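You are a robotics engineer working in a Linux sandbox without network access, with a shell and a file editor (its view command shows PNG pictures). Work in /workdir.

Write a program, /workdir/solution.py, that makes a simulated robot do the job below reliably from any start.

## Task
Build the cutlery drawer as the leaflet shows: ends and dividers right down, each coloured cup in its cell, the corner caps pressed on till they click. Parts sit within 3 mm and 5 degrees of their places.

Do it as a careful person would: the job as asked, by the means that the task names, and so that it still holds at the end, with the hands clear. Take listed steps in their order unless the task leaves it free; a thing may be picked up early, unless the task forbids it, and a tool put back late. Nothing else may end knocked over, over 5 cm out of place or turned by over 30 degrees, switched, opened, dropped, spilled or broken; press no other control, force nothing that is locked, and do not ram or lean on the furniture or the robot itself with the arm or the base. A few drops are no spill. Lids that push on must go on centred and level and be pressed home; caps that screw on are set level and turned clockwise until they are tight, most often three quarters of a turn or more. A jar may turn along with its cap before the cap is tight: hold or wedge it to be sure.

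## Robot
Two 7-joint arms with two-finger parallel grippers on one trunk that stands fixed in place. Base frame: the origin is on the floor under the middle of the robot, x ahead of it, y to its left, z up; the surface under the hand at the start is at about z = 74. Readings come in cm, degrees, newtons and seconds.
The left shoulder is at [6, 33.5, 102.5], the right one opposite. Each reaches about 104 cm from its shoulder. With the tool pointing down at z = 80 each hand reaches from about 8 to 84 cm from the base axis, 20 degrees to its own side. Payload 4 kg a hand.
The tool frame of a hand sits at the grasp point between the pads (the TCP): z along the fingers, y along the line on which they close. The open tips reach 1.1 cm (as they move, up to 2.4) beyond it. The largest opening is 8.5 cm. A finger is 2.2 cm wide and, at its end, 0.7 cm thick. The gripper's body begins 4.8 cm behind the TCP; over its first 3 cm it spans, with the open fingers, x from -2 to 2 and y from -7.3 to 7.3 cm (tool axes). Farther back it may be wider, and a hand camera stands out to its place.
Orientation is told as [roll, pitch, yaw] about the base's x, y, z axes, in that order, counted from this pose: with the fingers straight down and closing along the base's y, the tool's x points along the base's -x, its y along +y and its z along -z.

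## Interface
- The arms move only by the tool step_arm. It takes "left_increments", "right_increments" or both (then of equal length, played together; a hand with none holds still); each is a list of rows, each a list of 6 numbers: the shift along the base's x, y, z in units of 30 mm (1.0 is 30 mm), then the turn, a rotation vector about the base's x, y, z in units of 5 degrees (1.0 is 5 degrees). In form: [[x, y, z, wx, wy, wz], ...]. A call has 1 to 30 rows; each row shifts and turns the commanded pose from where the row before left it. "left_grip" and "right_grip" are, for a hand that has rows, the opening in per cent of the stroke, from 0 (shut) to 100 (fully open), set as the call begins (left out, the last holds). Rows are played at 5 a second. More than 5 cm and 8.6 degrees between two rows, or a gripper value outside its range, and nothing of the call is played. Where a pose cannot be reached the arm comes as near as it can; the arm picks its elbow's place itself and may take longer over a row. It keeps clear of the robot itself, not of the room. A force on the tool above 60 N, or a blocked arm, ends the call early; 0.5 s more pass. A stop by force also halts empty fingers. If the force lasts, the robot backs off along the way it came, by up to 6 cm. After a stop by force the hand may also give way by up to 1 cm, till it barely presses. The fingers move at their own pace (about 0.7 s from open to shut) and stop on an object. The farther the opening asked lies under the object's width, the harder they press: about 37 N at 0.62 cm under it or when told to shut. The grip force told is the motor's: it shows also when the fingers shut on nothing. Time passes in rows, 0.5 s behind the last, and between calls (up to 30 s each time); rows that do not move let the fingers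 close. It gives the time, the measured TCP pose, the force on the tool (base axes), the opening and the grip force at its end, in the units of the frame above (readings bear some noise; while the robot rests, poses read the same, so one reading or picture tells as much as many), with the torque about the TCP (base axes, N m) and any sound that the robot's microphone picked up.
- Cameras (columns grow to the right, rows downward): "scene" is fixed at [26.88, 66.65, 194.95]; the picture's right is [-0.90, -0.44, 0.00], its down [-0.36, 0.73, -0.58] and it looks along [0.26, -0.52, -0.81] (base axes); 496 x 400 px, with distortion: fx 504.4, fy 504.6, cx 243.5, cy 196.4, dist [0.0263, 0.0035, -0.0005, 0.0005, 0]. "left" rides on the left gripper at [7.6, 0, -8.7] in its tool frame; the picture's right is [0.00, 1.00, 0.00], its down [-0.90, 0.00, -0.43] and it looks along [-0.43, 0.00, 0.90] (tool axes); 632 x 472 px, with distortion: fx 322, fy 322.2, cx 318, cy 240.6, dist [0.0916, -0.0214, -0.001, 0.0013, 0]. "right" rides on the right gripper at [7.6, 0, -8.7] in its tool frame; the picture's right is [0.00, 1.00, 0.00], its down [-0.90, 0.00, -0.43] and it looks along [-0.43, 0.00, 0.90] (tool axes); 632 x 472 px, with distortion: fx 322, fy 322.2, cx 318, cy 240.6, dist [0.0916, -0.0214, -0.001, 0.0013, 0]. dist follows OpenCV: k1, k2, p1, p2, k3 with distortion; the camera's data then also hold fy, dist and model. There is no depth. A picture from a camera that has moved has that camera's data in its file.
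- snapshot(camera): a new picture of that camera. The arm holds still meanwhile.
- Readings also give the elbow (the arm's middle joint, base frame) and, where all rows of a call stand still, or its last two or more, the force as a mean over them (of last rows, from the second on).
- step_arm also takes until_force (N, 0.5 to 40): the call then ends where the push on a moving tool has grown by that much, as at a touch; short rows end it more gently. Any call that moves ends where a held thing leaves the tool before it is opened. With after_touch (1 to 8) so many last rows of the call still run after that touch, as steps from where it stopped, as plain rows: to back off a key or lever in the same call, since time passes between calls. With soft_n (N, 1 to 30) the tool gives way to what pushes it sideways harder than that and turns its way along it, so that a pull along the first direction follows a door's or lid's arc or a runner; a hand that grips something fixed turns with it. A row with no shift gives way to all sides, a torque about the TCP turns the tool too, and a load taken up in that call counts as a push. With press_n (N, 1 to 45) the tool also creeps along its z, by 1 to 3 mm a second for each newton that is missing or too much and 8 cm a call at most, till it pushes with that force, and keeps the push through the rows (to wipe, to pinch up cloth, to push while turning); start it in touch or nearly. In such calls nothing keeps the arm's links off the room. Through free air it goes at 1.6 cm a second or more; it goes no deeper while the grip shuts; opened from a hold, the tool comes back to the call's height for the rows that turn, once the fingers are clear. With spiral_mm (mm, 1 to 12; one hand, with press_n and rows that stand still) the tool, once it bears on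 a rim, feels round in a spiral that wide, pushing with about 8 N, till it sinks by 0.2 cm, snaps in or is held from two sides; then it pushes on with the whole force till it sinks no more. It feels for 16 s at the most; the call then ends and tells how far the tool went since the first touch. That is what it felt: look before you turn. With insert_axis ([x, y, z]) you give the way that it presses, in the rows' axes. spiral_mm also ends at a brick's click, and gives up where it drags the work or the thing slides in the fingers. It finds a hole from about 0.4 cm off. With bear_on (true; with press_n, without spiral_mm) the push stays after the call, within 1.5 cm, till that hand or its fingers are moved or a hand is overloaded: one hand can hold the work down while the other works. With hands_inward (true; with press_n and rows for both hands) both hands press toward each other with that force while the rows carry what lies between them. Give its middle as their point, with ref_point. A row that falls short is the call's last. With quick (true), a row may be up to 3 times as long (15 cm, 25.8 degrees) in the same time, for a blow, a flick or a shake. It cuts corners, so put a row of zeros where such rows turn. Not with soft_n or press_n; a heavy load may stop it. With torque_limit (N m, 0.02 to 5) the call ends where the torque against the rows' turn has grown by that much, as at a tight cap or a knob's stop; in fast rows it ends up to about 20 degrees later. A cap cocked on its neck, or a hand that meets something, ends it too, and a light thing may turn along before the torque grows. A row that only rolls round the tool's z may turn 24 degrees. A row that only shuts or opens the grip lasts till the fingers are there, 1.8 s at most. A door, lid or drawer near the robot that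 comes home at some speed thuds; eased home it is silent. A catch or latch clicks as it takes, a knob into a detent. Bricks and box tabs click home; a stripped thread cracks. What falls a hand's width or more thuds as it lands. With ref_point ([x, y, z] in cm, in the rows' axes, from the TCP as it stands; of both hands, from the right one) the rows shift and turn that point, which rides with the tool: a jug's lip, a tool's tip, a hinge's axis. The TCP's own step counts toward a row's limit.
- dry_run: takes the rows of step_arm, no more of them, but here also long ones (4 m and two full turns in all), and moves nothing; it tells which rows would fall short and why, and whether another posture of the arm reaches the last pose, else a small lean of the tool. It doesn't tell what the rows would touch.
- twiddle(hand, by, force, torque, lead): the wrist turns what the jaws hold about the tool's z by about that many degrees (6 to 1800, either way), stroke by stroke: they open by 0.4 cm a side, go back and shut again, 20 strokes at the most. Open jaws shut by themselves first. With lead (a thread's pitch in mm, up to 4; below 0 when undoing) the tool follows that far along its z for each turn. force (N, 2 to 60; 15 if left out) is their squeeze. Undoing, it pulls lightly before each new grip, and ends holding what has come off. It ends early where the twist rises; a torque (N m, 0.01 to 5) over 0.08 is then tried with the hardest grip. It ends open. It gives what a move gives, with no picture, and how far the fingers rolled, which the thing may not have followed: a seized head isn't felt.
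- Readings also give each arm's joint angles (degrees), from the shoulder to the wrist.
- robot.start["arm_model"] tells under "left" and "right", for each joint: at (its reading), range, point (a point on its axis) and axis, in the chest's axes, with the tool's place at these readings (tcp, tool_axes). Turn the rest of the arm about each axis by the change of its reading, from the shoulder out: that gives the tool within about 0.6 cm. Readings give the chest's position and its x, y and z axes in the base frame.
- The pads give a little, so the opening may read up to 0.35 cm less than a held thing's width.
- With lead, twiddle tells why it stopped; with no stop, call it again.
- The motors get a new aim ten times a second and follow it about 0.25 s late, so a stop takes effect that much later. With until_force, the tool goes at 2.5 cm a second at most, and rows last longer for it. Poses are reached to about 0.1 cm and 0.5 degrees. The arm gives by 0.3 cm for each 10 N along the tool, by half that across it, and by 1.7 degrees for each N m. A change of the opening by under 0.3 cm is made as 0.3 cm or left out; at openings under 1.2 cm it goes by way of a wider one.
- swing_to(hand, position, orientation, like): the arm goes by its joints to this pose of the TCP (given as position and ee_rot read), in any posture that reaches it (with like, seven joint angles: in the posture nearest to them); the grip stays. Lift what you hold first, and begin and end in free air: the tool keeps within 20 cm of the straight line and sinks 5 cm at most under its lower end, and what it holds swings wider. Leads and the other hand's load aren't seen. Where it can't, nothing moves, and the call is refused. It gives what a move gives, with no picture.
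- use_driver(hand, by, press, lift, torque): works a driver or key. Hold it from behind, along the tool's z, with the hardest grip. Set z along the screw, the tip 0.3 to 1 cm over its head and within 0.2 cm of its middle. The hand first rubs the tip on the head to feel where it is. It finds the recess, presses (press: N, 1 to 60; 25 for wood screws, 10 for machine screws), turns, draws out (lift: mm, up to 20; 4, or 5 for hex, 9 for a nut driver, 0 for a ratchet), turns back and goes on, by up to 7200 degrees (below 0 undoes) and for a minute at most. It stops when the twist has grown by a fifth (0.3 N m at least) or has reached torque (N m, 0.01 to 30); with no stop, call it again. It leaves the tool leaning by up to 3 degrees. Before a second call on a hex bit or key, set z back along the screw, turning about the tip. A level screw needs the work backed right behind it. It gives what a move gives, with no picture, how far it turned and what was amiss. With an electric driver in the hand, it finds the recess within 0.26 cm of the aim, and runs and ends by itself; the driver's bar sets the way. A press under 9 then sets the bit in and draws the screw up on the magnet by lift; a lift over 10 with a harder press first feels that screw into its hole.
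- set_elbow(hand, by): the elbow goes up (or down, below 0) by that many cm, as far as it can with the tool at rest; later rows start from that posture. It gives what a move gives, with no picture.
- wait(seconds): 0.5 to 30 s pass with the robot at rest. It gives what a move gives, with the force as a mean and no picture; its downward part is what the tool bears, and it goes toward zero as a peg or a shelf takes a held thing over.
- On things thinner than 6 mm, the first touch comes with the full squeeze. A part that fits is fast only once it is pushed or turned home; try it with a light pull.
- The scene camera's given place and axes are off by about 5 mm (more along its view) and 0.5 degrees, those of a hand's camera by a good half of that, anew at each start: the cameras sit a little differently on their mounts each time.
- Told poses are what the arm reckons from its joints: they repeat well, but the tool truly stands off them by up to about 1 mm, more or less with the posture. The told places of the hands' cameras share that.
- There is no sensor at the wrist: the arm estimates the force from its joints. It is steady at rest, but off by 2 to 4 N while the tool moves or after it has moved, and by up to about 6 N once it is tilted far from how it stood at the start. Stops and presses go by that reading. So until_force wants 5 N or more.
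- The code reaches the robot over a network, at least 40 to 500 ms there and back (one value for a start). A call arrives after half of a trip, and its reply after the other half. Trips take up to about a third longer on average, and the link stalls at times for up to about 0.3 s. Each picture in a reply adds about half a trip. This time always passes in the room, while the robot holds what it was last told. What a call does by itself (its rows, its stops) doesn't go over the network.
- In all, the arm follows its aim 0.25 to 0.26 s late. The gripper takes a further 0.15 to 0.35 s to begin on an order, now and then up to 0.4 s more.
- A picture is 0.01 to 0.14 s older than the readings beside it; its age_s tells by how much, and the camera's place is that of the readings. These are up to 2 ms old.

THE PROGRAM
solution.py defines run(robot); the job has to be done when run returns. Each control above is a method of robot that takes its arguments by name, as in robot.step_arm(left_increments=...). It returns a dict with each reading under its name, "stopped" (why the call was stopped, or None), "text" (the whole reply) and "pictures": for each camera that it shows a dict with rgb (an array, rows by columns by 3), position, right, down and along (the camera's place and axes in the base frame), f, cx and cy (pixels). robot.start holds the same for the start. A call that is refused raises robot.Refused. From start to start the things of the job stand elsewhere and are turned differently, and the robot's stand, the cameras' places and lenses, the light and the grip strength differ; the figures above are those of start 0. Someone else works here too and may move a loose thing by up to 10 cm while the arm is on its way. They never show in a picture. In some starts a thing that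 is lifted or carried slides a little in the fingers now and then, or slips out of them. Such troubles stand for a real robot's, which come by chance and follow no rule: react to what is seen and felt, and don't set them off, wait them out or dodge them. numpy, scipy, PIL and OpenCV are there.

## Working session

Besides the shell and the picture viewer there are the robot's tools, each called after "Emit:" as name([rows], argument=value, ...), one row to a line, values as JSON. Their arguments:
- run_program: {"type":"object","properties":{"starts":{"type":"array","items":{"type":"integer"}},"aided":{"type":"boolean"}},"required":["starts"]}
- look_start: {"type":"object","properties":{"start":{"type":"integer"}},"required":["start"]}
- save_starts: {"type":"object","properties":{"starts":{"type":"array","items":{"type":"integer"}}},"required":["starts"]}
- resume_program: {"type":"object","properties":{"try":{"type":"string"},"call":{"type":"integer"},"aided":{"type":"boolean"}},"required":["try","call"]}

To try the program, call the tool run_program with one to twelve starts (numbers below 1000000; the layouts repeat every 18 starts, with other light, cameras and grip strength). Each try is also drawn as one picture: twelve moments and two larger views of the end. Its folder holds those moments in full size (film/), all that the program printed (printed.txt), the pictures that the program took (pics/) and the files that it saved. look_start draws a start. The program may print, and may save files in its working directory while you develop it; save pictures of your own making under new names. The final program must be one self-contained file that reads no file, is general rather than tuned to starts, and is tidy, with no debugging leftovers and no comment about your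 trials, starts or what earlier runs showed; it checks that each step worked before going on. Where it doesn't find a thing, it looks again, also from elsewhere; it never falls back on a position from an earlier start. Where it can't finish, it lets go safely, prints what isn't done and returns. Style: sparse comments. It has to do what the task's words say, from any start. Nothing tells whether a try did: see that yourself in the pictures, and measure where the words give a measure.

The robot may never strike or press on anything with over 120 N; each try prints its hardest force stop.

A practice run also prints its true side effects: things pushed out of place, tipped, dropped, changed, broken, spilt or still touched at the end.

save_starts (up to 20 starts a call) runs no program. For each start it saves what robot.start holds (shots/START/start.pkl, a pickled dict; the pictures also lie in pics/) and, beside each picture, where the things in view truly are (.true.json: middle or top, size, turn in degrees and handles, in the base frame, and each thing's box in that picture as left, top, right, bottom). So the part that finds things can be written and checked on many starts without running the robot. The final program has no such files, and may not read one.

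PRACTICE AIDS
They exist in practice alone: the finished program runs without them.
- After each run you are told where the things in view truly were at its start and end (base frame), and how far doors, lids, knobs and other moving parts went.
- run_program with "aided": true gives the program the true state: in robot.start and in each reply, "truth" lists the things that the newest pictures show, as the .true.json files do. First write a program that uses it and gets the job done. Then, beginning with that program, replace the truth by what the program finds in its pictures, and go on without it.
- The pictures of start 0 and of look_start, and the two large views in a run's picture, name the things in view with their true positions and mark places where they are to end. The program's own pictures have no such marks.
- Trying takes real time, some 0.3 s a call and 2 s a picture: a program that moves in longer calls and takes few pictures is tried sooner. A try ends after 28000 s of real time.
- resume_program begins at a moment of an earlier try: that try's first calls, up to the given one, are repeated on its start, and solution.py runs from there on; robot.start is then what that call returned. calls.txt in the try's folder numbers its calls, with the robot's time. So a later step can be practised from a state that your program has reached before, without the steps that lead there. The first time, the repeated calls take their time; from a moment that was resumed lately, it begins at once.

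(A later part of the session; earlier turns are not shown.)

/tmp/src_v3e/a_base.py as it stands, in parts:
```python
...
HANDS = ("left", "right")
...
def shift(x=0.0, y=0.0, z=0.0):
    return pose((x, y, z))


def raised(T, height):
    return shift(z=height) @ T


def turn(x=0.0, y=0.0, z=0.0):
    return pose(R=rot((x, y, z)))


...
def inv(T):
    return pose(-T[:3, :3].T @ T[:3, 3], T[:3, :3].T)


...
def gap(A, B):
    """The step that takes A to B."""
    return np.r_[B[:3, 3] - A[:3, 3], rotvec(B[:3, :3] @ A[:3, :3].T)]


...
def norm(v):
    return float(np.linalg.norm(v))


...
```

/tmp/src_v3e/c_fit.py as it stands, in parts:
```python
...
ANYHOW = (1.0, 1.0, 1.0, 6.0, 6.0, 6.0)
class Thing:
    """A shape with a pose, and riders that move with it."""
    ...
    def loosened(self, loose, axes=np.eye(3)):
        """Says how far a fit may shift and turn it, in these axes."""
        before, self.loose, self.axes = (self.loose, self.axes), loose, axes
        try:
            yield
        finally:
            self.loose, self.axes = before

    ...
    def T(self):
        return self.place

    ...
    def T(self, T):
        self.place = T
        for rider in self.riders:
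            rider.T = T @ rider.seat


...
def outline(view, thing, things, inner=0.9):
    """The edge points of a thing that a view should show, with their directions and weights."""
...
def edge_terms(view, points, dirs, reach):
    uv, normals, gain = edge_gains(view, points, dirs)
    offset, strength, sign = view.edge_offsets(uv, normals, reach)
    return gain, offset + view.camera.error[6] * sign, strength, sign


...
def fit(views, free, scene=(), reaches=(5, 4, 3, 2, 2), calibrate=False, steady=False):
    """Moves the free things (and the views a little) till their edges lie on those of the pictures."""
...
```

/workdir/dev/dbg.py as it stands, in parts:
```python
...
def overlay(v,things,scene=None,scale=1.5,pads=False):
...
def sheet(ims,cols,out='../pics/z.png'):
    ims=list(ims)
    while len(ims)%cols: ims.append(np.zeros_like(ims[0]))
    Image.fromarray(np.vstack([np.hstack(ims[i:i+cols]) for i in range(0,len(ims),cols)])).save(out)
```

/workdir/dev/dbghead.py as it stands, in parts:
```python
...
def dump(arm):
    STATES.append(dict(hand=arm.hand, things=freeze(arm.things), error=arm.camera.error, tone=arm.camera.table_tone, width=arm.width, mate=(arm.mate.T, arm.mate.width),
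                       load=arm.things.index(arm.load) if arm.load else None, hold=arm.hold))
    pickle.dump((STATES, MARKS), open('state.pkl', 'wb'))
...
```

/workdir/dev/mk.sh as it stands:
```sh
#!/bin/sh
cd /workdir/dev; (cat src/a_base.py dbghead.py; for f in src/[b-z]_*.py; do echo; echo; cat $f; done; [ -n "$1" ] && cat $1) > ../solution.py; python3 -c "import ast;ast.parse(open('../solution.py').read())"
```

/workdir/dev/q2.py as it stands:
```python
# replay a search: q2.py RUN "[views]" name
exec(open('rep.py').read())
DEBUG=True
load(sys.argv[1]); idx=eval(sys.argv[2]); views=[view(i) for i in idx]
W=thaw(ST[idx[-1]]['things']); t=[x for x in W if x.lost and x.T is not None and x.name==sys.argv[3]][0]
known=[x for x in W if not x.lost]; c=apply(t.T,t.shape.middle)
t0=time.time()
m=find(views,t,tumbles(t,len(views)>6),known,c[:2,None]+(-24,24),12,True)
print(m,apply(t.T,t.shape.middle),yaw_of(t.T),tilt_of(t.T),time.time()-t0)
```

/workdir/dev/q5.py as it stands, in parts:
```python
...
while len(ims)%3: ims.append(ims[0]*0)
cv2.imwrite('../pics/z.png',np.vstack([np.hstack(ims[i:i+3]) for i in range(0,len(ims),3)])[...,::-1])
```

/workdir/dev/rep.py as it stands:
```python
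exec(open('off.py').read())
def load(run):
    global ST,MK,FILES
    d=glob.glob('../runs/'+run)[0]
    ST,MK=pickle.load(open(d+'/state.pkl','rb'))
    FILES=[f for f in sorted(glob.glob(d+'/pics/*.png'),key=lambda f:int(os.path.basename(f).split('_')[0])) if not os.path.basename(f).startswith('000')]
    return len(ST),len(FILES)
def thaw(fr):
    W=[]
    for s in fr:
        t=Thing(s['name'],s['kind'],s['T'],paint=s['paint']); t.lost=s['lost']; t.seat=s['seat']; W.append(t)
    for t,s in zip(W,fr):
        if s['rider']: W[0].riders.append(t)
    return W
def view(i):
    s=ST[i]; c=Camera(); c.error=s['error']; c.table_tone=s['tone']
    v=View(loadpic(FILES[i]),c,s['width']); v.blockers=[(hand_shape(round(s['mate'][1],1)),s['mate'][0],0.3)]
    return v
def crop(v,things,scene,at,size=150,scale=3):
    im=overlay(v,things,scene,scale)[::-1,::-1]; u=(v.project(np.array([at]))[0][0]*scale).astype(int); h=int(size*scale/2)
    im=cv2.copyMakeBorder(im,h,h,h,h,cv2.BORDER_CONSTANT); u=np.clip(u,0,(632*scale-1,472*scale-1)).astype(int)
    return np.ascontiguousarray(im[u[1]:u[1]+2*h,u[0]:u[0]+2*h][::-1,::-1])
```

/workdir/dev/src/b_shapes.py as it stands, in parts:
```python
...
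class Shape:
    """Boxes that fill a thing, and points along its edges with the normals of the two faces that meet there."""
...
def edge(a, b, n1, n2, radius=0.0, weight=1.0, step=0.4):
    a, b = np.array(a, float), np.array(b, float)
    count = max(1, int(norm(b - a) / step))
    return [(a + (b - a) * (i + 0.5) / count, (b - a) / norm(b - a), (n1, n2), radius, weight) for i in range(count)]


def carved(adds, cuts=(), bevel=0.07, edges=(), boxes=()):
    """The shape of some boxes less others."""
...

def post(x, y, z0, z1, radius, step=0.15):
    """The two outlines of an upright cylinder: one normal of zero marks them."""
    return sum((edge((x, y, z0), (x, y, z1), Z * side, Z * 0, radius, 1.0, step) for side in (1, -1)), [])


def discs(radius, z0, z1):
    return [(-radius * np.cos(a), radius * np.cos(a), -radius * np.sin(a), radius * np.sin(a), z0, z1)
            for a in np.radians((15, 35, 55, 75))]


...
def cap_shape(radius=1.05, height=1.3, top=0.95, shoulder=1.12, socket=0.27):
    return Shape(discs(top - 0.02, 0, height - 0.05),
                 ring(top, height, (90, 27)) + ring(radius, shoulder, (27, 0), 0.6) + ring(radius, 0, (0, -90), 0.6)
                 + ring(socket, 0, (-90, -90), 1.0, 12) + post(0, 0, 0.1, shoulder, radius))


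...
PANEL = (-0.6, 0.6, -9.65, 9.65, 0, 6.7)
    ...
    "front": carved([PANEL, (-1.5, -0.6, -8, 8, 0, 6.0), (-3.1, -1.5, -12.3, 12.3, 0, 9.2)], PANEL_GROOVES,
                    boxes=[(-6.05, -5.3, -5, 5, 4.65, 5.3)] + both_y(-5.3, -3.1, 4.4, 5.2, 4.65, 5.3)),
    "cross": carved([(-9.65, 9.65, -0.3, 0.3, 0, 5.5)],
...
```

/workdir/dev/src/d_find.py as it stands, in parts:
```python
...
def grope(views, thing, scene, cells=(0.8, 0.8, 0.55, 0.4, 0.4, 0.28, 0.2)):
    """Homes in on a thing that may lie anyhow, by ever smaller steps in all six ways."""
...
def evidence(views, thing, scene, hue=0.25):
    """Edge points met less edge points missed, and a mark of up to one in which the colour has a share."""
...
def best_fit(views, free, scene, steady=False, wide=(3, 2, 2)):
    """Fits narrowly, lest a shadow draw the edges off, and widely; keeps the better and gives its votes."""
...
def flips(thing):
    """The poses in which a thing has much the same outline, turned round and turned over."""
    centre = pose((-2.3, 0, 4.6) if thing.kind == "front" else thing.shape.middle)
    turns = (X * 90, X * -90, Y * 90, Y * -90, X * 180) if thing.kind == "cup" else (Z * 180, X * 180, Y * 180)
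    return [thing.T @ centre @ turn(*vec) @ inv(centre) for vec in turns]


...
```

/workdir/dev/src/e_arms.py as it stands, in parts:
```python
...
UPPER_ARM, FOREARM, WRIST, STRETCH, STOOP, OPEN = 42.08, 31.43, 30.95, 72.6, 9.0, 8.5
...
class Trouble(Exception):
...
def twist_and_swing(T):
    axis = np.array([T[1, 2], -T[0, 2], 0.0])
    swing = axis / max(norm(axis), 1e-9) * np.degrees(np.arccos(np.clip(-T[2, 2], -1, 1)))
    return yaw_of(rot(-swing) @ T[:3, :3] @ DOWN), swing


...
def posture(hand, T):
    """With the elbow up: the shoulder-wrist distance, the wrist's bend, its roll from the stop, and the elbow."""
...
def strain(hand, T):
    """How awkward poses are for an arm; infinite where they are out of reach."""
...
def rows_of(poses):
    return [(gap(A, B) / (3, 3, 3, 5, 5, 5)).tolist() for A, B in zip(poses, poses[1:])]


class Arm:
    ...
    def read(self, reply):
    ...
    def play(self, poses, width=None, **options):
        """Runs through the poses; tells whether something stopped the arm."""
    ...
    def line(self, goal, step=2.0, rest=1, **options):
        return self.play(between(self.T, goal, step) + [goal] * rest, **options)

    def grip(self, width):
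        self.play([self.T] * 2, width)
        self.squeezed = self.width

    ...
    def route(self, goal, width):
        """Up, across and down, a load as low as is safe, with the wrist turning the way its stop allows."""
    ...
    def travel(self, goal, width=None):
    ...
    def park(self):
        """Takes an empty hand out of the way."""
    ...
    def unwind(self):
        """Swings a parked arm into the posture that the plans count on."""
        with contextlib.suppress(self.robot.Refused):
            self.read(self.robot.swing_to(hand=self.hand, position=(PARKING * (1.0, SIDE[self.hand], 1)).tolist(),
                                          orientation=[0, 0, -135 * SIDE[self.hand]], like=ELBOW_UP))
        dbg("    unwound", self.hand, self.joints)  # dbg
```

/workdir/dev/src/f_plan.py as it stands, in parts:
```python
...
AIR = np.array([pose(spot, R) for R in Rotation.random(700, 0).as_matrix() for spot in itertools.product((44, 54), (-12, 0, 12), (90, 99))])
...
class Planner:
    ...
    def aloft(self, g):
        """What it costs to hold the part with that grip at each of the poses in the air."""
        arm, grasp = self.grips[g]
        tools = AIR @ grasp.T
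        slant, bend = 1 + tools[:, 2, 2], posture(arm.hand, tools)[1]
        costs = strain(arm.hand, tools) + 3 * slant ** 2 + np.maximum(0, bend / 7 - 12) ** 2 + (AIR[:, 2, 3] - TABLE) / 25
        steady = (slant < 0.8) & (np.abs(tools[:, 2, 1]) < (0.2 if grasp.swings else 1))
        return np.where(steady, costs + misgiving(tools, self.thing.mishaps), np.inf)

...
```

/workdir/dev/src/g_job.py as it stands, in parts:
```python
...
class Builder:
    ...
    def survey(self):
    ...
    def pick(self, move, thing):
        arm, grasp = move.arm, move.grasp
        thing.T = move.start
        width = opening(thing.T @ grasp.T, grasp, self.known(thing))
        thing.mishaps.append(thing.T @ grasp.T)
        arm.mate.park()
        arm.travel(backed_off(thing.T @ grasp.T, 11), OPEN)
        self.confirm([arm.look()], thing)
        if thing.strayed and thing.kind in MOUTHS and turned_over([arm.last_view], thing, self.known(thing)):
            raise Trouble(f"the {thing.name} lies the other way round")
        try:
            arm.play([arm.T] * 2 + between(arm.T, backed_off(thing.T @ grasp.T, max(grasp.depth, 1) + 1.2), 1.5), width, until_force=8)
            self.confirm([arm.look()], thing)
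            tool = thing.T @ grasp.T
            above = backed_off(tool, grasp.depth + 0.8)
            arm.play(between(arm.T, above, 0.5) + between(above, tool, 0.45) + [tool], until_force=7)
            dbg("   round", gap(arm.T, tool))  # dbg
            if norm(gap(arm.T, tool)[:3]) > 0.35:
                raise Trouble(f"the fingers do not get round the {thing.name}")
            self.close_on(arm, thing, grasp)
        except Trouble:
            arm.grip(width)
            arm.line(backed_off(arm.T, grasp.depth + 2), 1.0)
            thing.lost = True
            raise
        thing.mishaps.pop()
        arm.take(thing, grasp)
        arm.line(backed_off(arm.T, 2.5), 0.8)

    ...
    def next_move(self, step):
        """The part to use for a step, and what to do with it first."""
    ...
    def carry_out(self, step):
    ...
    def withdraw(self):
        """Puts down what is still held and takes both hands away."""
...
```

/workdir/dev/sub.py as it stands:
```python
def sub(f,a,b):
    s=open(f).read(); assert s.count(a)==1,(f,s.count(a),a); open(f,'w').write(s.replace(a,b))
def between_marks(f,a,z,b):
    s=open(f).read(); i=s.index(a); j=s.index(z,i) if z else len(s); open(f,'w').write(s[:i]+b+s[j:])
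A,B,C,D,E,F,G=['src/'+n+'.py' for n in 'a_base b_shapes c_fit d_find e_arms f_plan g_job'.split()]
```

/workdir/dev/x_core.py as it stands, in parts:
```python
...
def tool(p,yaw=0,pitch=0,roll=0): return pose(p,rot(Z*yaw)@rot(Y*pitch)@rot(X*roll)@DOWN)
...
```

View /workdir/runs/040_start3/film.png

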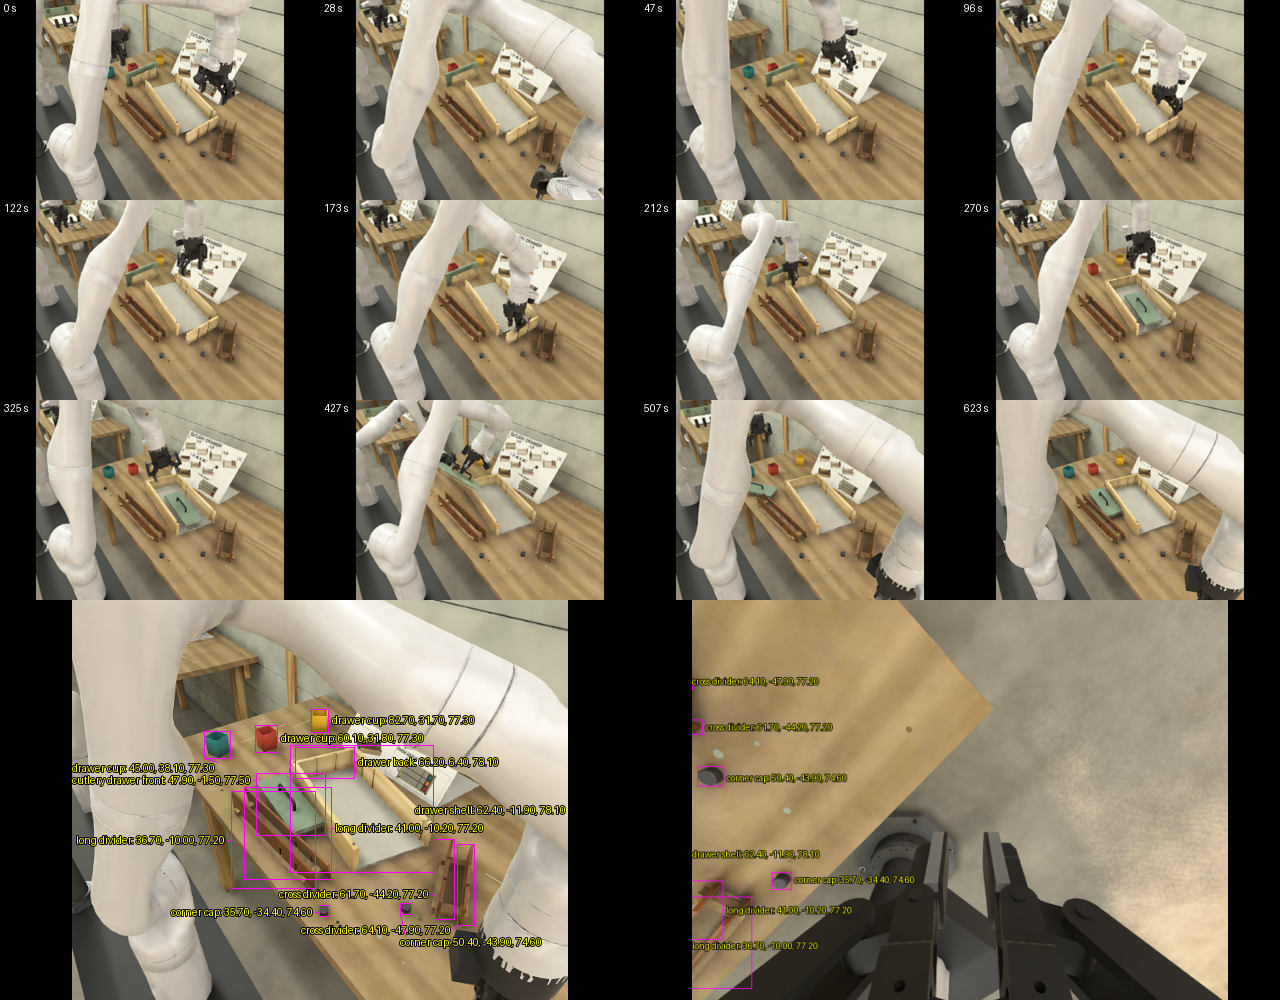

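```bash
cd /workdir/dev; cat > /tmp/h1.py <<'EOF'
exec(open('rep.py').read())
print(load('040_start3')); ims=[]
for i,s in enumerate(ST): print(i,s['hand'],s['load'],round(s['width'],1),view(i).tool[:3,3],end=' | ') if 7<i<17 else None
for i in (9,10,11,12,13,14):
    v=view(i); W=thaw(ST[min(i+1,len(ST)-1)]['things']); t=[w for w in W if w.kind=='front'][0]
    im=np.ascontiguousarray(v.picture['rgb'].astype(np.uint8)[::-1,::-1]); cv2.putText(im,str(i),(5,20),0,0.7,(255,0,0),2); ims.append(cv2.resize(im,None,fx=0.75,fy=0.75))
sheet(ims,3,'../pics/z.png')
EOF
python3 /tmp/h1.py; grep -h -m3 -B1 -A1 "dry_run" ../runs/039_start0/calls.txt | head; grep -rn "dry_run" *.py | head -5; grep -n "in hand\|groped" ../runs/040_start3/log.txt | cut -c1-120
```

```text
1 0.1 s dry_run
2 4.6 s step_arm
3 4.8 s dry_run
4 6.8 s step_arm
5 7.0 s snapshot
6 7.2 s dry_run
7 10.5 s step_arm
8:   groped 0.45
9:   in hand 0.45 [ 0.8   0.4  -0.04  1.42 -1.9  -1.8 ] [-0.04 -0.02 -0.01  0.01 -0.01 -0.01] [ 62.37 -11.84  74.  ]
15:   groped 0.91
16:   in hand 0.91 [ -0.73  -2.89   2.17 -22.03  16.94  15.28] [-0.01 -0.   -0.01 -0.   -0.   -0.  ] [ 62.37 -11.84  74.
22:   groped 0.88
23:   in hand 0.88 [-1.36  0.48 -0.84  0.34 -2.03 -4.26] [ 0.06  0.01  0.02 -0.    0.    0.05] [ 62.37 -11.84  74.  ]Traceback (most recent call last):
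  File "/tmp/h1.py", line 1, in <module>
    exec(open('rep.py').read())
    ~~~~^^^^^^^^^^^^^^^^^^^^^^^
  File "<string>", line 1, in <module>
  File "<string>", line 6, in <module>
  File "<string>", line 3, in <module>
ModuleNotFoundError: No module named 'geo'
```

View /workdir/pics/z.png

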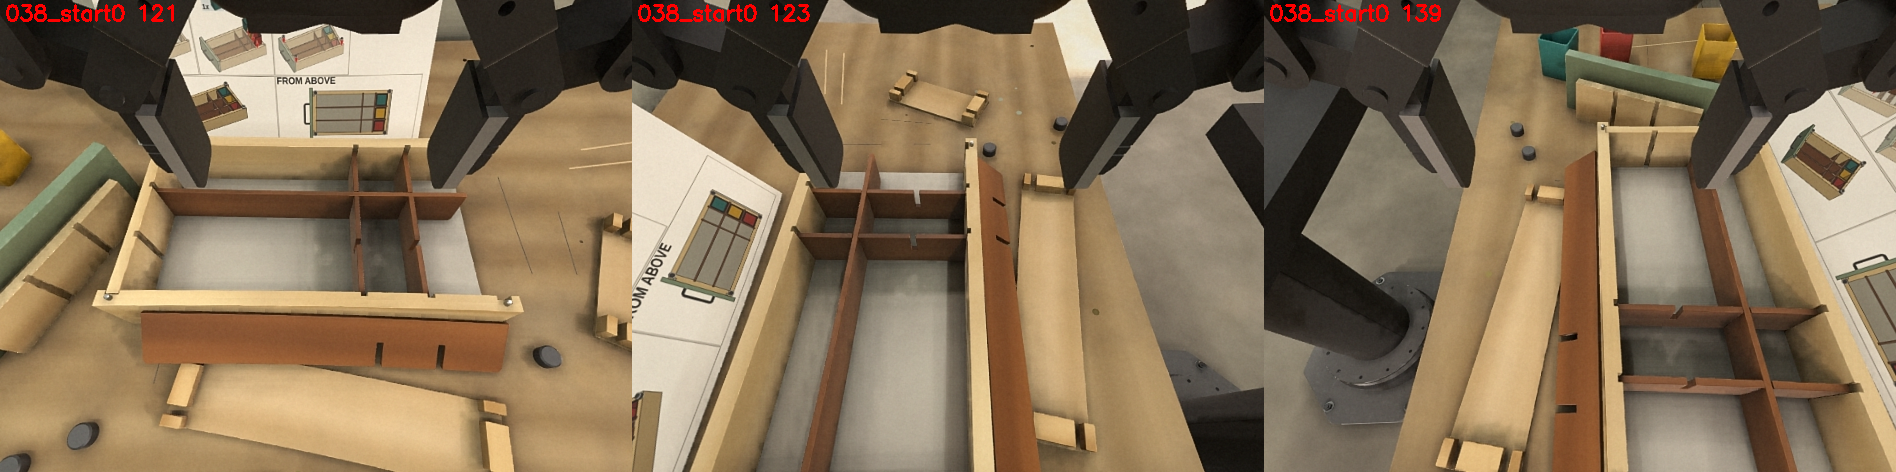

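```bash
cd /workdir/dev; cp /tmp/h1.py h1.py; python3 h1.py
```

```text
(23, 24)
8 right None 3.0 [ 61.116 -18.355  92.6  ] | 9 right 2 0.8 [ 61.054 -18.271  84.933] | 10 left None 8.5 [ 49.704 -12.322  95.793] | 11 right 2 0.9 [53.75   3.542 98.14 ] | 12 left None 8.5 [49.307 -0.316 95.675] | 13 right 2 0.9 [54.081 15.528 98.316] | 14 left None 8.5 [ 51.144  11.479 100.828] | 15 left None 8.5 [ 55.052  24.938 101.913] | 16 left None 8.5 [ 43.813  14.092 103.462] | 
```

View /workdir/pics/z.png

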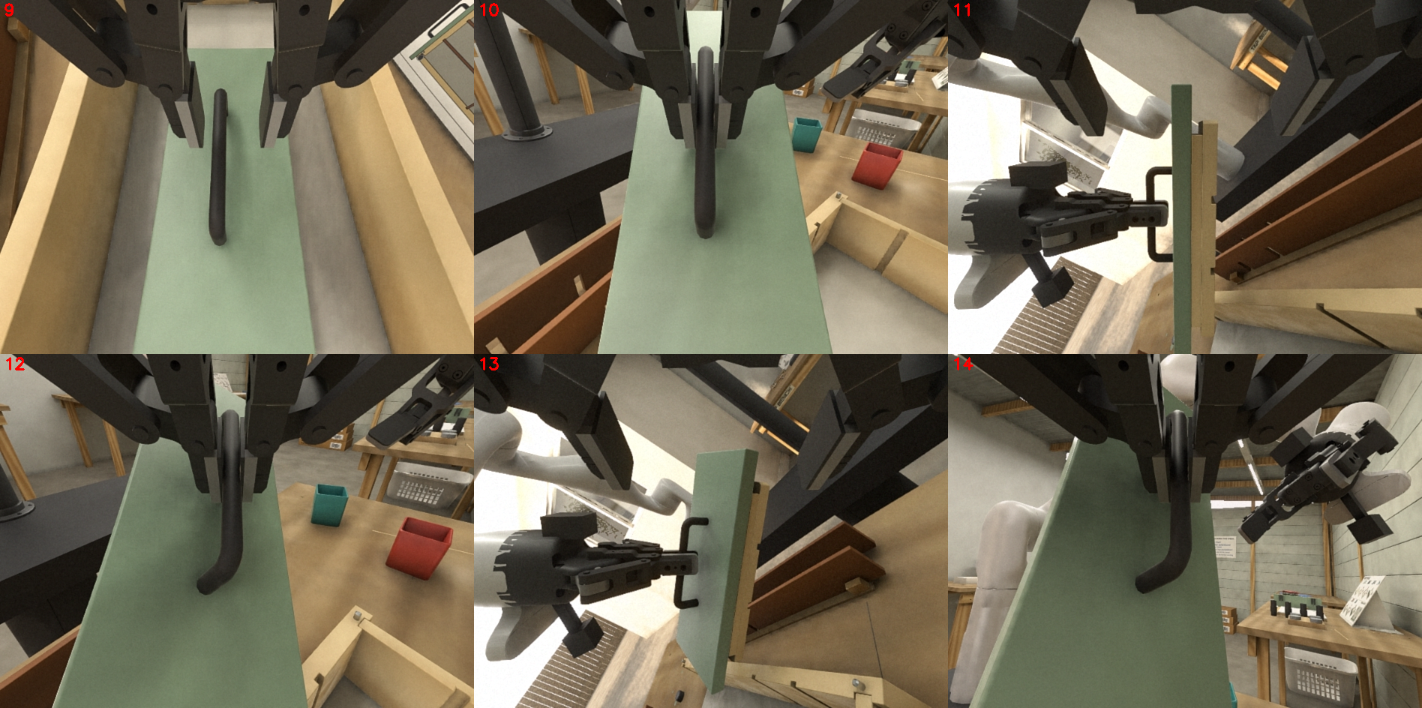

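```bash
cd /workdir/dev; cat > h2.py <<'EOF'
exec(open('rep.py').read())
rows=[]
for run in ['037_start36','037_start37','037_start39','034_start72','034_start75','033_start70']:
    load(run); W=thaw(MK[0]['things']); t=[w for w in W if w.kind=='front'][0]
    idx=[i for i in range(10)]+[i for i in range(10,len(ST)) if ST[i]['load'] is None and len(ST[i]['things'])>2 and ST[i]['things'][2]['seat'] is None and norm(view(i).tool[:3,3]-t.T[:3,3])<25][:2]
    vs=[view(i) for i in idx]
    for v in vs: v.camera.error=MK[0]['cams'][HANDS.index(ST[idx[vs.index(v)]]['hand'])][0]
    fit(vs,[t],W)
    h=Thing('h','cap',t.T); h.shape=Shape([(-5.7,-5.69,-1,1,5,5.01)],sum((edge((-5.68,-4,5.0),(-5.68,4,5.0),Z*s,Z*0,0.42,1.0,0.3) for s in (1,-1)),[]))
    t2=Thing('f','front',t.T); t2.shape=carved([PANEL,(-3.1, -1.5, -12.3, 12.3, 0, 9.2)])
    best=[]
    for r in (0.36,0.4,0.44,0.48):
        h.shape.radii[:]=r; h.T=t.T; h.loose=(1,0.001,1,0.001,0.001,0.001); h.axes=t.T[:3,:3]
        fit(vs,[h],[t2],(4,3,2,2),steady=True); off=np.concatenate([edge_terms(v,*outline(v,h,[h,t2])[:2],np.full(len(outline(v,h,[h,t2])[0]),2.5))[1] for v in vs if len(outline(v,h,[h,t2])[0])])
        best.append((round(np.median(np.abs(off)),2),r,(inv(t.T)@h.T)[:3,3]+(-5.68,0,5)))
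    print(run,min(best,key=lambda b:b[0]),[b[0] for b in best])
EOF
python3 h2.py
```

```text
037_start36 (np.float64(0.05), 0.44, array([-5.621,  0.   ,  4.983])) [np.float64(0.6), np.float64(0.35), np.float64(0.05), np.float64(0.39)]
037_start37 (np.float64(0.13), 0.44, array([-5.656,  0.   ,  4.768])) [np.float64(0.46), np.float64(0.22), np.float64(0.13), np.float64(0.55)]
037_start39 (np.float64(0.09), 0.44, array([-5.647,  0.   ,  4.986])) [np.float64(0.75), np.float64(0.42), np.float64(0.09), np.float64(0.31)]
034_start72 (np.float64(0.09), 0.44, array([-5.619, -0.   ,  4.981])) [np.float64(0.56), np.float64(0.26), np.float64(0.09), np.float64(0.44)]
034_start75 (np.float64(0.19), 0.44, array([-5.64 , -0.   ,  4.952])) [np.float64(0.88), np.float64(0.39), np.float64(0.19), np.float64(0.34)]
033_start70 (np.float64(0.17), 0.44, array([-5.643, -0.   ,  4.981])) [np.float64(0.86), np.float64(0.39), np.float64(0.17), np.float64(0.5)]
```

```bash
cd /workdir/dev; cat > ed5.py <<'EOF'
exec(open('sub.py').read())
between_marks(B,'def post(','def discs','''def rod(a, b, radius, step):
    """The two outlines of a cylinder: one normal of zero marks them."""
    return sum((edge(a, b, Z * side, Z * 0, radius, 1.0, step) for side in (1, -1)), [])


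''')
sub(B,'post(0, 0, 0.1, shoulder, radius))','rod(Z * 0.1, Z * shoulder, radius, 0.15))')
sub(B,'''                    boxes=[(-6.05,''','''                    edges=rod((-5.63, -4, 4.98), (-5.63, 4, 4.98), 0.44, 0.3),
                    boxes=[(-6.0,''')
s=open(C).read().replace('is_post','is_rod'); open(C,'w').write(s)
sub(G,'''            tool = thing.T @ grasp.T
            taker.play(''','''            tool = thing.T @ grasp.T
            if norm(gap(T, thing.T)[3:]) > 20:
                raise Trouble(f"the {thing.name} has turned in the fingers")
            taker.play(''')
EOF
python3 ed5.py; python3 q2.py 040_start3 "range(2,7)" front | tail -14 | cut -c1-100
cat > tail_dry.py <<'EOF'

def run(robot):
    b = Builder(robot); a = b.arms[0]
    for x in b.arms: x.park()
    a.unwind()
    rng = np.random.default_rng(0); out = []
    tools = np.concatenate([AIR[rng.integers(0, len(AIR), 3000)]])
    slant = 1 + tools[:, 2, 2]
    tools = tools[(slant < 0.8) & (slant > 0.15) & (strain('left', tools) < 3)][:160]
    for k, T in enumerate(tools):
        texts = []
        def can(poses):
            some = poses[::-1][::len(poses) // 30 + 1][::-1]
            t = robot.dry_run(left_increments=rows_of([a.T] + some))
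            texts.append((np.array(some), t['text']))
            if k < 2: print({q: v for q, v in t.items() if q != 'pictures'})
            return "short" not in t['text'] or len(texts) > 1
        a.can_follow = can
        a.route(T, OPEN)
        out.append((T, texts))
    pickle.dump(out, open('dry.pkl', 'wb'))
EOF
./mk.sh tail_dry.py
```

```text
      [ 60.6   -18.209  77.093] [26.99 89.86  0.39 -0.33  0.39]
        borrowed -45 739
      [ 60.583 -18.203  77.872] [170.68  89.86   0.85  -0.28   0.85]
        borrowed -45 739
      [ 60.583 -18.202  77.873] [170.96  89.86   0.85  -0.28   0.85]
        borrowed -46 649
      [ 60.594 -18.209  77.873] [166.03  91.29   0.82  -0.31   0.82]
        borrowed -45 739
      [ 60.583 -18.202  77.873] [170.7   89.86   0.85  -0.28   0.85]
      [ 60.601 -18.209  77.099] [22.38 89.85  0.39 -0.32  0.39]
        borrowed -46 647
      [ 60.593 -18.207  77.874] [166.07  91.27   0.82  -0.31   0.82]
      [ 60.573 -18.201  77.075] [-7.03 90.99  0.4  -0.36  0.4 ]
0.8498015025304473 [ 60.583 -18.202  77.873] 170.69734298346978 89.85639875025768 71.00247645378113
```

Emit:
run_program(starts=[0])

```text
start 0: the program ran to its end; ended at 45 s after 186 calls; force stops 0; side effects: none; picture: runs/043_start0/film.png
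truly, at the start (base frame, cm): drawer shell middle [71.0, -11.0, 78.1], turned -90.0 degrees; drawer back middle [77.4, -36.9, 77.3], turned -92.0 degrees; cutlery drawer front middle [67.7, 18.5, 78.6], turned -112.0 degrees; cross divider middle [66.4, -46.3, 77.2], turned -25.0 degrees; long divider middle [49.7, -13.0, 77.2], turned -100.0 degrees; cross divider middle [64.5, -50.4, 77.2], turned -25.0 degrees; long divider middle [54.1, -13.8, 77.2], turned -100.0 degrees; drawer cup middle [64.6, 35.3, 77.3], turned -90.0 degrees; drawer cup middle [82.0, 32.2, 77.3], turned -98.0 degrees; drawer cup middle [54.4, 32.4, 77.3], turned -111.0 degrees; corner cap middle [47.8, 15.5, 74.6], turned 176.0 degrees; corner cap middle [50.1, 10.3, 74.6], turned 159.0 degrees; corner cap middle [57.3, -35.9, 74.6], turned 12.0 degrees; corner cap middle [45.1, -41.8, 74.6], turned 98.0 degrees; long stand middle [51.9, -13.4, 75.0], turned -100.0 degrees; short stand middle [65.5, -48.4, 75.0], turned -25.0 degrees
truly, at the end (base frame, cm): drawer shell middle [71.0, -11.0, 78.1], turned -90.0 degrees; drawer back middle [77.4, -36.9, 77.3], turned -92.0 degrees; cutlery drawer front middle [67.7, 18.5, 78.6], turned -112.0 degrees; cross divider middle [66.4, -46.3, 77.2], turned -25.0 degrees; long divider middle [49.7, -13.0, 77.2], turned -100.0 degrees; cross divider middle [64.5, -50.4, 77.2], turned -25.0 degrees; long divider middle [54.1, -13.8, 77.2], turned -100.0 degrees; drawer cup middle [64.6, 35.3, 77.3], turned -90.0 degrees; drawer cup middle [82.0, 32.2, 77.3], turned -98.0 degrees; drawer cup middle [54.4, 32.4, 77.3], turned -111.0 degrees; corner cap middle [47.8, 15.5, 74.6], turned 176.0 degrees; corner cap middle [50.1, 10.3, 74.6],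 turned 159.0 degrees; corner cap middle [57.3, -35.9, 74.6], turned 12.0 degrees; corner cap middle [45.1, -41.8, 74.6], turned 98.0 degrees
{'stopped': None, 'text': 'every row is in reach', 'every row is in reach': ''}
{'stopped': None, 'text': 'every row is in reach', 'every row is in reach': ''}
```

```bash
cd /workdir/dev; cat > h3.py <<'EOF'
exec(open('off.py').read())
out=pickle.load(open('../runs/043_start0/dry.pkl','rb')); n=0
for T,texts in out:
    if not texts: continue
    P,t=texts[0]; L,bend,roll,_=posture('left',P); ok='short' not in t; n+=not ok
    r=np.degrees(np.unwrap(np.radians(roll)))
    if not ok or bend.min()<25: print('ok ' if ok else 'BAD','len %2d'%len(P),'L %.0f-%.0f'%(L.min(),L.max()),'bend %.0f-%.0f end %.0f'%(bend.min(),bend.max(),bend[-1]),'roll %.0f %.0f end %.0f'%(r.min(),r.max(),r[-1]),'tw %.0f'%twist_and_swing(T)[0],twist_and_swing(T)[1].round(),'' if ok else t[:150], len(texts)>1 and 'short' not in texts[1][1])
print(n,len(out))
EOF
python3 h3.py | cut -c1-260; python3 - <<'EOF'
import pickle
s=pickle.load(open('/workdir/shots/0/start.pkl','rb'))
for j in s['arm_model']['left']['joints'] if 'joints' in s['arm_model']['left'] else s['arm_model']['left'].items(): print(j)
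EOF
```

```text
ok  len 23 L 28-53 bend 9-70 end 33 roll 150 239 end 158 tw -30 [-14. -48.   0.]  False
ok  len 16 L 34-53 bend 22-70 end 38 roll 134 181 end 162 tw 49 [  4. -44.   0.]  False
BAD len 25 L 34-53 bend 9-70 end 40 roll 170 687 end 687 tw 167 [-20. -60.   0.] left hand would fall short: row 16, 17, 18, 22, 23, 24, 25 (row 16: joint 7 at its end (1 is at the shoulder); short by 2.6 cm and 8.0 degrees; anothe False
BAD len 17 L 29-57 bend 20-77 end 77 roll 170 463 end 463 tw -24 [ 20. -74.   0.] left hand would fall short: row 15, 16, 17 (row 15: the arm would meet the robot's body; short by 2.6 cm and 4.0 degrees; another posture of the arm r False
BAD len 24 L 22-53 bend 26-74 end 74 roll 47 170 end 47 tw -162 [-33. -63.   0.] left hand would fall short: row 18, 19, 20 (row 18: joint 4 at its end (1 is at the shoulder); short by 4.1 cm and 4.0 degrees; another posture of the True
BAD len 20 L 22-53 bend 27-70 end 68 roll 170 292 end 292 tw 73 [-52. -58.   0.] left hand would fall short: row 16, 17, 18, 20 (row 16: joint 4, 5 at its end (1 is at the shoulder); short by 2.2 cm and 5.0 degrees; another posture False
ok  len 24 L 32-53 bend 14-70 end 32 roll 170 444 end 444 tw -50 [ -4. -46.   0.]  False
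BAD len 26 L 32-53 bend 21-70 end 52 roll 170 684 end 684 tw -177 [ -2. -58.   0.] left hand would fall short: row 16, 17, 18, 19, 20, 21, 22, 23, 24, 25, 26 (row 16: joint 7 at its end (1 is at the shoulder); short by 3.3 cm and 8.0 False
BAD len 16 L 28-51 bend 16-67 end 37 roll 176 548 end 548 tw 49 [  4. -44.   0.] left hand would fall short: row 15, 16 (row 15: joint 7 at its end (1 is at the shoulder); short by 1.5 cm and 5.0 degrees; another posture of the arm False
ok  len 24 L 32-53 bend 20-70 end 47 roll 170 463 end 463 tw -25 [  8. -52.   0.]  False
BAD len 25 L 21-53 bend 6-74 end 74 roll 28 170 end 29 tw -150 [ -6. -77.   0.] left hand would fall short: row 18 (row 18: joint 4 at its end (1 is at the shoulder); short by 2.9 cm and 3.0 degrees; another posture of the arm rea True
BAD len 23 L 27-53 bend 21-70 end 69 roll 170 621 end 621 tw 132 [ 33. -60.   0.] left hand would fall short: row 22, 23 (row 22: joint 5, 7 at its end (1 is at the shoulder); short by 2.1 cm and 9.0 degrees; another posture of the  False
ok  len 23 L 28-53 bend 9-70 end 33 roll 150 239 end 158 tw -30 [-14. -48.   0.]  False
ok  len 24 L 29-53 bend 12-70 end 43 roll 170 479 end 479 tw -25 [  8. -52.   0.]  False
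ok  len 24 L 28-53 bend 16-70 end 24 roll 146 216 end 146 tw -84 [-32. -32.   0.]  False
BAD len 21 L 29-53 bend 5-70 end 44 roll 170 333 end 293 tw 98 [-36. -55.   0.] left hand would fall short: row 21 (row 21: the arm would meet the robot's body; short by 2.3 cm and 7.0 degrees; another posture of the arm reaches t False
BAD len 21 L 25-52 bend 7-68 end 55 roll 176 307 end 282 tw 105 [ -9. -68.   0.] left hand would fall short: row 18, 19, 20, 21 (row 18: joint 6, 7 at its end (1 is at the shoulder); short by 1.4 cm and 5.0 degrees; another posture False
BAD len 18 L 24-51 bend 8-70 end 70 roll 175 565 end 565 tw 45 [  9. -71.   0.] left hand would fall short: row 15, 16, 17, 18 (row 15: joint 4 at its end (1 is at the shoulder); short by 1.9 cm and 5.0 degrees; another posture of False
ok  len 25 L 26-53 bend 20-70 end 56 roll 41 170 end 41 tw -162 [-33. -63.   0.]  False
ok  len 24 L 28-53 bend 16-70 end 24 roll 146 216 end 146 tw -84 [-32. -32.   0.]  False
ok  len 24 L 24-53 bend 24-70 end 63 roll 28 170 end 28 tw 179 [-33. -58.   0.]  False
BAD len 23 L 16-53 bend 5-74 end 74 roll 32 173 end 72 tw -110 [  8. -71.   0.] left hand would fall short: row 16, 17, 18 (row 16: joint 4 at its end (1 is at the shoulder); short by 1.5 cm and 1.0 degrees; another posture of the True
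ok  len 23 L 23-53 bend 2-70 end 63 roll 170 389 end 389 tw -140 [  6. -66.   0.]  False
ok  len 25 L 27-53 bend 8-70 end 28 roll 88 197 end 88 tw -116 [-26. -39.   0.]  False
BAD len 27 L 29-53 bend 20-80 end 80 roll 170 410 end 410 tw -89 [ 19. -76.   0.] left hand would fall short: row 22, 23, 24, 25, 26 (row 22: the arm would meet the robot's body; short by 0.7 cm and 2.0 degrees; another posture of t False
ok  len 27 L 27-53 bend 14-70 end 51 roll 20 170 end 20 tw 179 [-33. -58.   0.]  False
BAD len 23 L 18-53 bend 2-70 end 67 roll -2 170 end 38 tw -140 [  6. -66.   0.] left hand would fall short: row 17, 18, 19 (row 17: joint 4 at its end (1 is at the shoulder); short by 1.0 cm and 1.0 degrees; another posture of the True
ok  len 16 L 30-53 bend 21-74 end 74 roll 170 469 end 469 tw -24 [ 20. -74.   0.]  False
BAD len 20 L 29-53 bend 18-70 end 61 roll 170 582 end 582 tw 86 [ 15. -63.   0.] left hand would fall short: row 16, 17, 18, 19, 20 (row 16: joint 7 at its end (1 is at the shoulder); short by 1.6 cm and 5.0 degrees; another postur False
BAD len 24 L 17-53 bend 2-78 end 78 roll 170 443 end 443 tw -89 [ 19. -76.   0.] left hand would fall short: row 16, 17, 18 (row 16: joint 4 at its end (1 is at the shoulder); short by 1.1 cm and 1.0 degrees; another posture of the False
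BAD len 18 L 22-51 bend 9-71 end 71 roll 175 564 end 564 tw 45 [  9. -71.   0.] left hand would fall short: row 12, 13, 14, 16, 17, 18 (row 12: joint 4 at its end (1 is at the shoulder); short by 2.5 cm and 5.0 degrees; another po False
ok  len 23 L 35-51 bend 23-68 end 37 roll 36 164 end 36 tw -71 [  4. -41.   0.]  False
ok  len 20 L 32-53 bend 10-70 end 19 roll 96 198 end 96 tw -116 [-26. -39.   0.]  False
ok  len 24 L 29-53 bend 12-70 end 43 roll 170 479 end 479 tw -25 [  8. -52.   0.]  False
ok  len 28 L 26-53 bend 6-70 end 38 roll 170 503 end 503 tw -30 [-14. -48.   0.]  False
BAD len 24 L 29-53 bend 7-70 end 46 roll 170 666 end 666 tw 150 [ -1. -62.   0.] left hand would fall short: row 23, 24 (row 23: joint 5, 7 at its end (1 is at the shoulder); short by 2.2 cm and 10.0 degrees; another posture of the False
BAD len 20 L 28-51 bend 19-71 end 71 roll 175 549 end 549 tw 45 [  9. -71.   0.] left hand would fall short: row 18, 19, 20 (row 18: joint 7 at its end (1 is at the shoulder); short by 2.7 cm and 8.0 degrees; another posture of the False
ok  len 18 L 31-53 bend 20-70 end 26 roll 113 184 end 113 tw -116 [-26. -39.   0.]  False
ok  len 29 L 33-53 bend 6-70 end 29 roll 108 226 end 109 tw -84 [-34. -52.   0.]  False
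BAD len 15 L 33-50 bend 26-74 end 74 roll 172 382 end 381 tw -110 [  8. -71.   0.] left hand would fall short: row 13, 14, 15 (row 13: the arm would meet the robot's body; short by 4.0 cm and 4.0 degrees; another posture of the arm r True
BAD len 29 L 29-53 bend 18-71 end 71 roll 170 396 end 396 tw -110 [  8. -71.   0.] left hand would fall short: row 25, 26, 27, 28 (row 25: the arm would meet the robot's body; short by 0.7 cm and 2.0 degrees; another posture of the a False
21 160
('at', [1.38, 33.5, -36.66, 76.71, 19.9, 76.22, 141.83])
('range', [[-175.0, 175.0], [-126.0, 126.0], [-175.0, 175.0], [2.0, 145.0], [-175.0, 175.0], [-117.0, 117.0], [-175.0, 175.0]])
('point', [[6.0, 33.0, -12.84], [6.01, 33.54, 0.0], [17.64, 33.89, 17.54], [28.92, 33.11, 35.3], [44.5, 20.11, 30.52], [52.58, 13.74, 27.98], [52.56, 13.75, 11.24]])
('axis', [[0.0, 0.0, -1.0], [0.0242, 0.9997, 0.0], [0.5518, -0.0133, 0.8339], [0.5172, 0.7899, -0.3296], [0.7636, -0.5998, -0.2393], [0.6179, 0.7863, 0.0009], [-0.0002, 0.0014, -1.0]])
('slides', [False, False, False, False, False, False, False])
('tcp', [52.56, 13.77, -2.97])
('tool_axes', [[-1.0, -0.0001, 0.0002], [-0.0001, 1.0, 0.0014], [-0.0002, 0.0014, -1.0]])
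```

```bash
cd /workdir/dev; cat > ed5.py <<'EOF'
exec(open('sub.py').read())
sub(F,'''        steady = (slant < 0.8) & (np.abs''','''        steady = (slant < 0.8) & (tools[:, 0, 2] < 0.55) & (np.abs''')
EOF
python3 ed5.py; cat > h4.py <<'EOF'
exec(open('rep.py').read())
load('040_start3'); FILES.pop(0)
W=thaw(ST[8]['things']); t=W[2]; known=[w for w in W if w is not t]; print('old',t.T[:3,2])
vs=[view(i) for i in range(2,7)]; T0=t.T
for T in (T0,flips(t)[1]):
    t.T=T
    with t.loosened(ANYHOW): best_fit(vs,[t],known,True)
    print(t.T[:3,2],evidence(vs,t,known,1.0),[np.round(evidence([view(i)],t,known),2) for i in (7,8)])
W=thaw(ST[9]['things']); t=W[2]; vs=[view(9),view(10)]; T0=t.T; ims=[]
for T in (T0,flips(t)[1]):
    t.T=T; grope(vs,t,W,(0.55,0.4,0.28,0.2)); print('in hand',evidence(vs,t,W),gap(T,t.T))
    ims+=[cv2.resize(overlay(v,[t],W,2),None,fx=0.35,fy=0.35) for v in vs]
sheet(ims,4,'../pics/z.png')
EOF
python3 h4.py
```

```text
old [ 0.971 -0.239 -0.007]
[ 0.971 -0.238 -0.02 ] (np.float64(659.4749305129052), np.float64(0.8247270857474713)) [array([129.63,   0.87]), array([72.72,  0.81])]
[-0.971  0.238  0.003] (np.float64(756.8542565584185), np.float64(0.8583622562468756)) [array([157.02,   0.95]), array([101.2 ,   0.93])]
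in hand (np.float64(72.62361757278444), np.float64(0.6540789282938835)) [ 0.016  1.296  0.901  0.186 -0.267 -0.504]
in hand (np.float64(45.469809894561735), np.float64(0.6181373244226593)) [ 0.716  0.178  0.187  4.004 -5.121 -4.474]
```

```bash
cd /workdir/dev; cat > tail_rake.py <<'EOF'

def run(robot):
    global TRIES
    TRIES = 6
    b = Builder(robot); b.survey()
    case = int(np.argmin([norm(b.shell.T[:2, 3] - p) for p in ((71, -11), (60.2, -8.2), (62.3, -11.9))]))
    near = -np.sign(b.shell.T[0, 1])
    step, y, z, way = [(b.steps[4], near * 14.6, 0.5, -near), (b.steps[2], near * 5.6, 1.3, near), (b.steps[0], -near * 2.4, 1.3, -near)][case]
    thing, move = b.next_move(step); arm = move.arm
    b.pick(move, thing)
    base = b.shell.T @ shift(0, y, z) @ turn(x=-way * 16)
    T = min((base @ turn(z=a + 90 * (thing.kind == 'back')) for a in (0, 180)), key=lambda T: strain(arm.hand, T @ arm.hold))
    arm.travel(raised(T, 9) @ arm.hold); arm.line(T @ arm.hold, 0.5, until_force=8); arm.load = None
    arm.grip(thing.shape.hi.min() * 2 + 2); arm.line(arm.T @ shift(z=-8), 1.0); thing.lost = True
    if case == 0:
        for s in b.steps[2:4]: s.done = True
    print(b.carry_out(step)); b.withdraw()
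EOF
./mk.sh tail_rake.py
```

```text
(no output)
```

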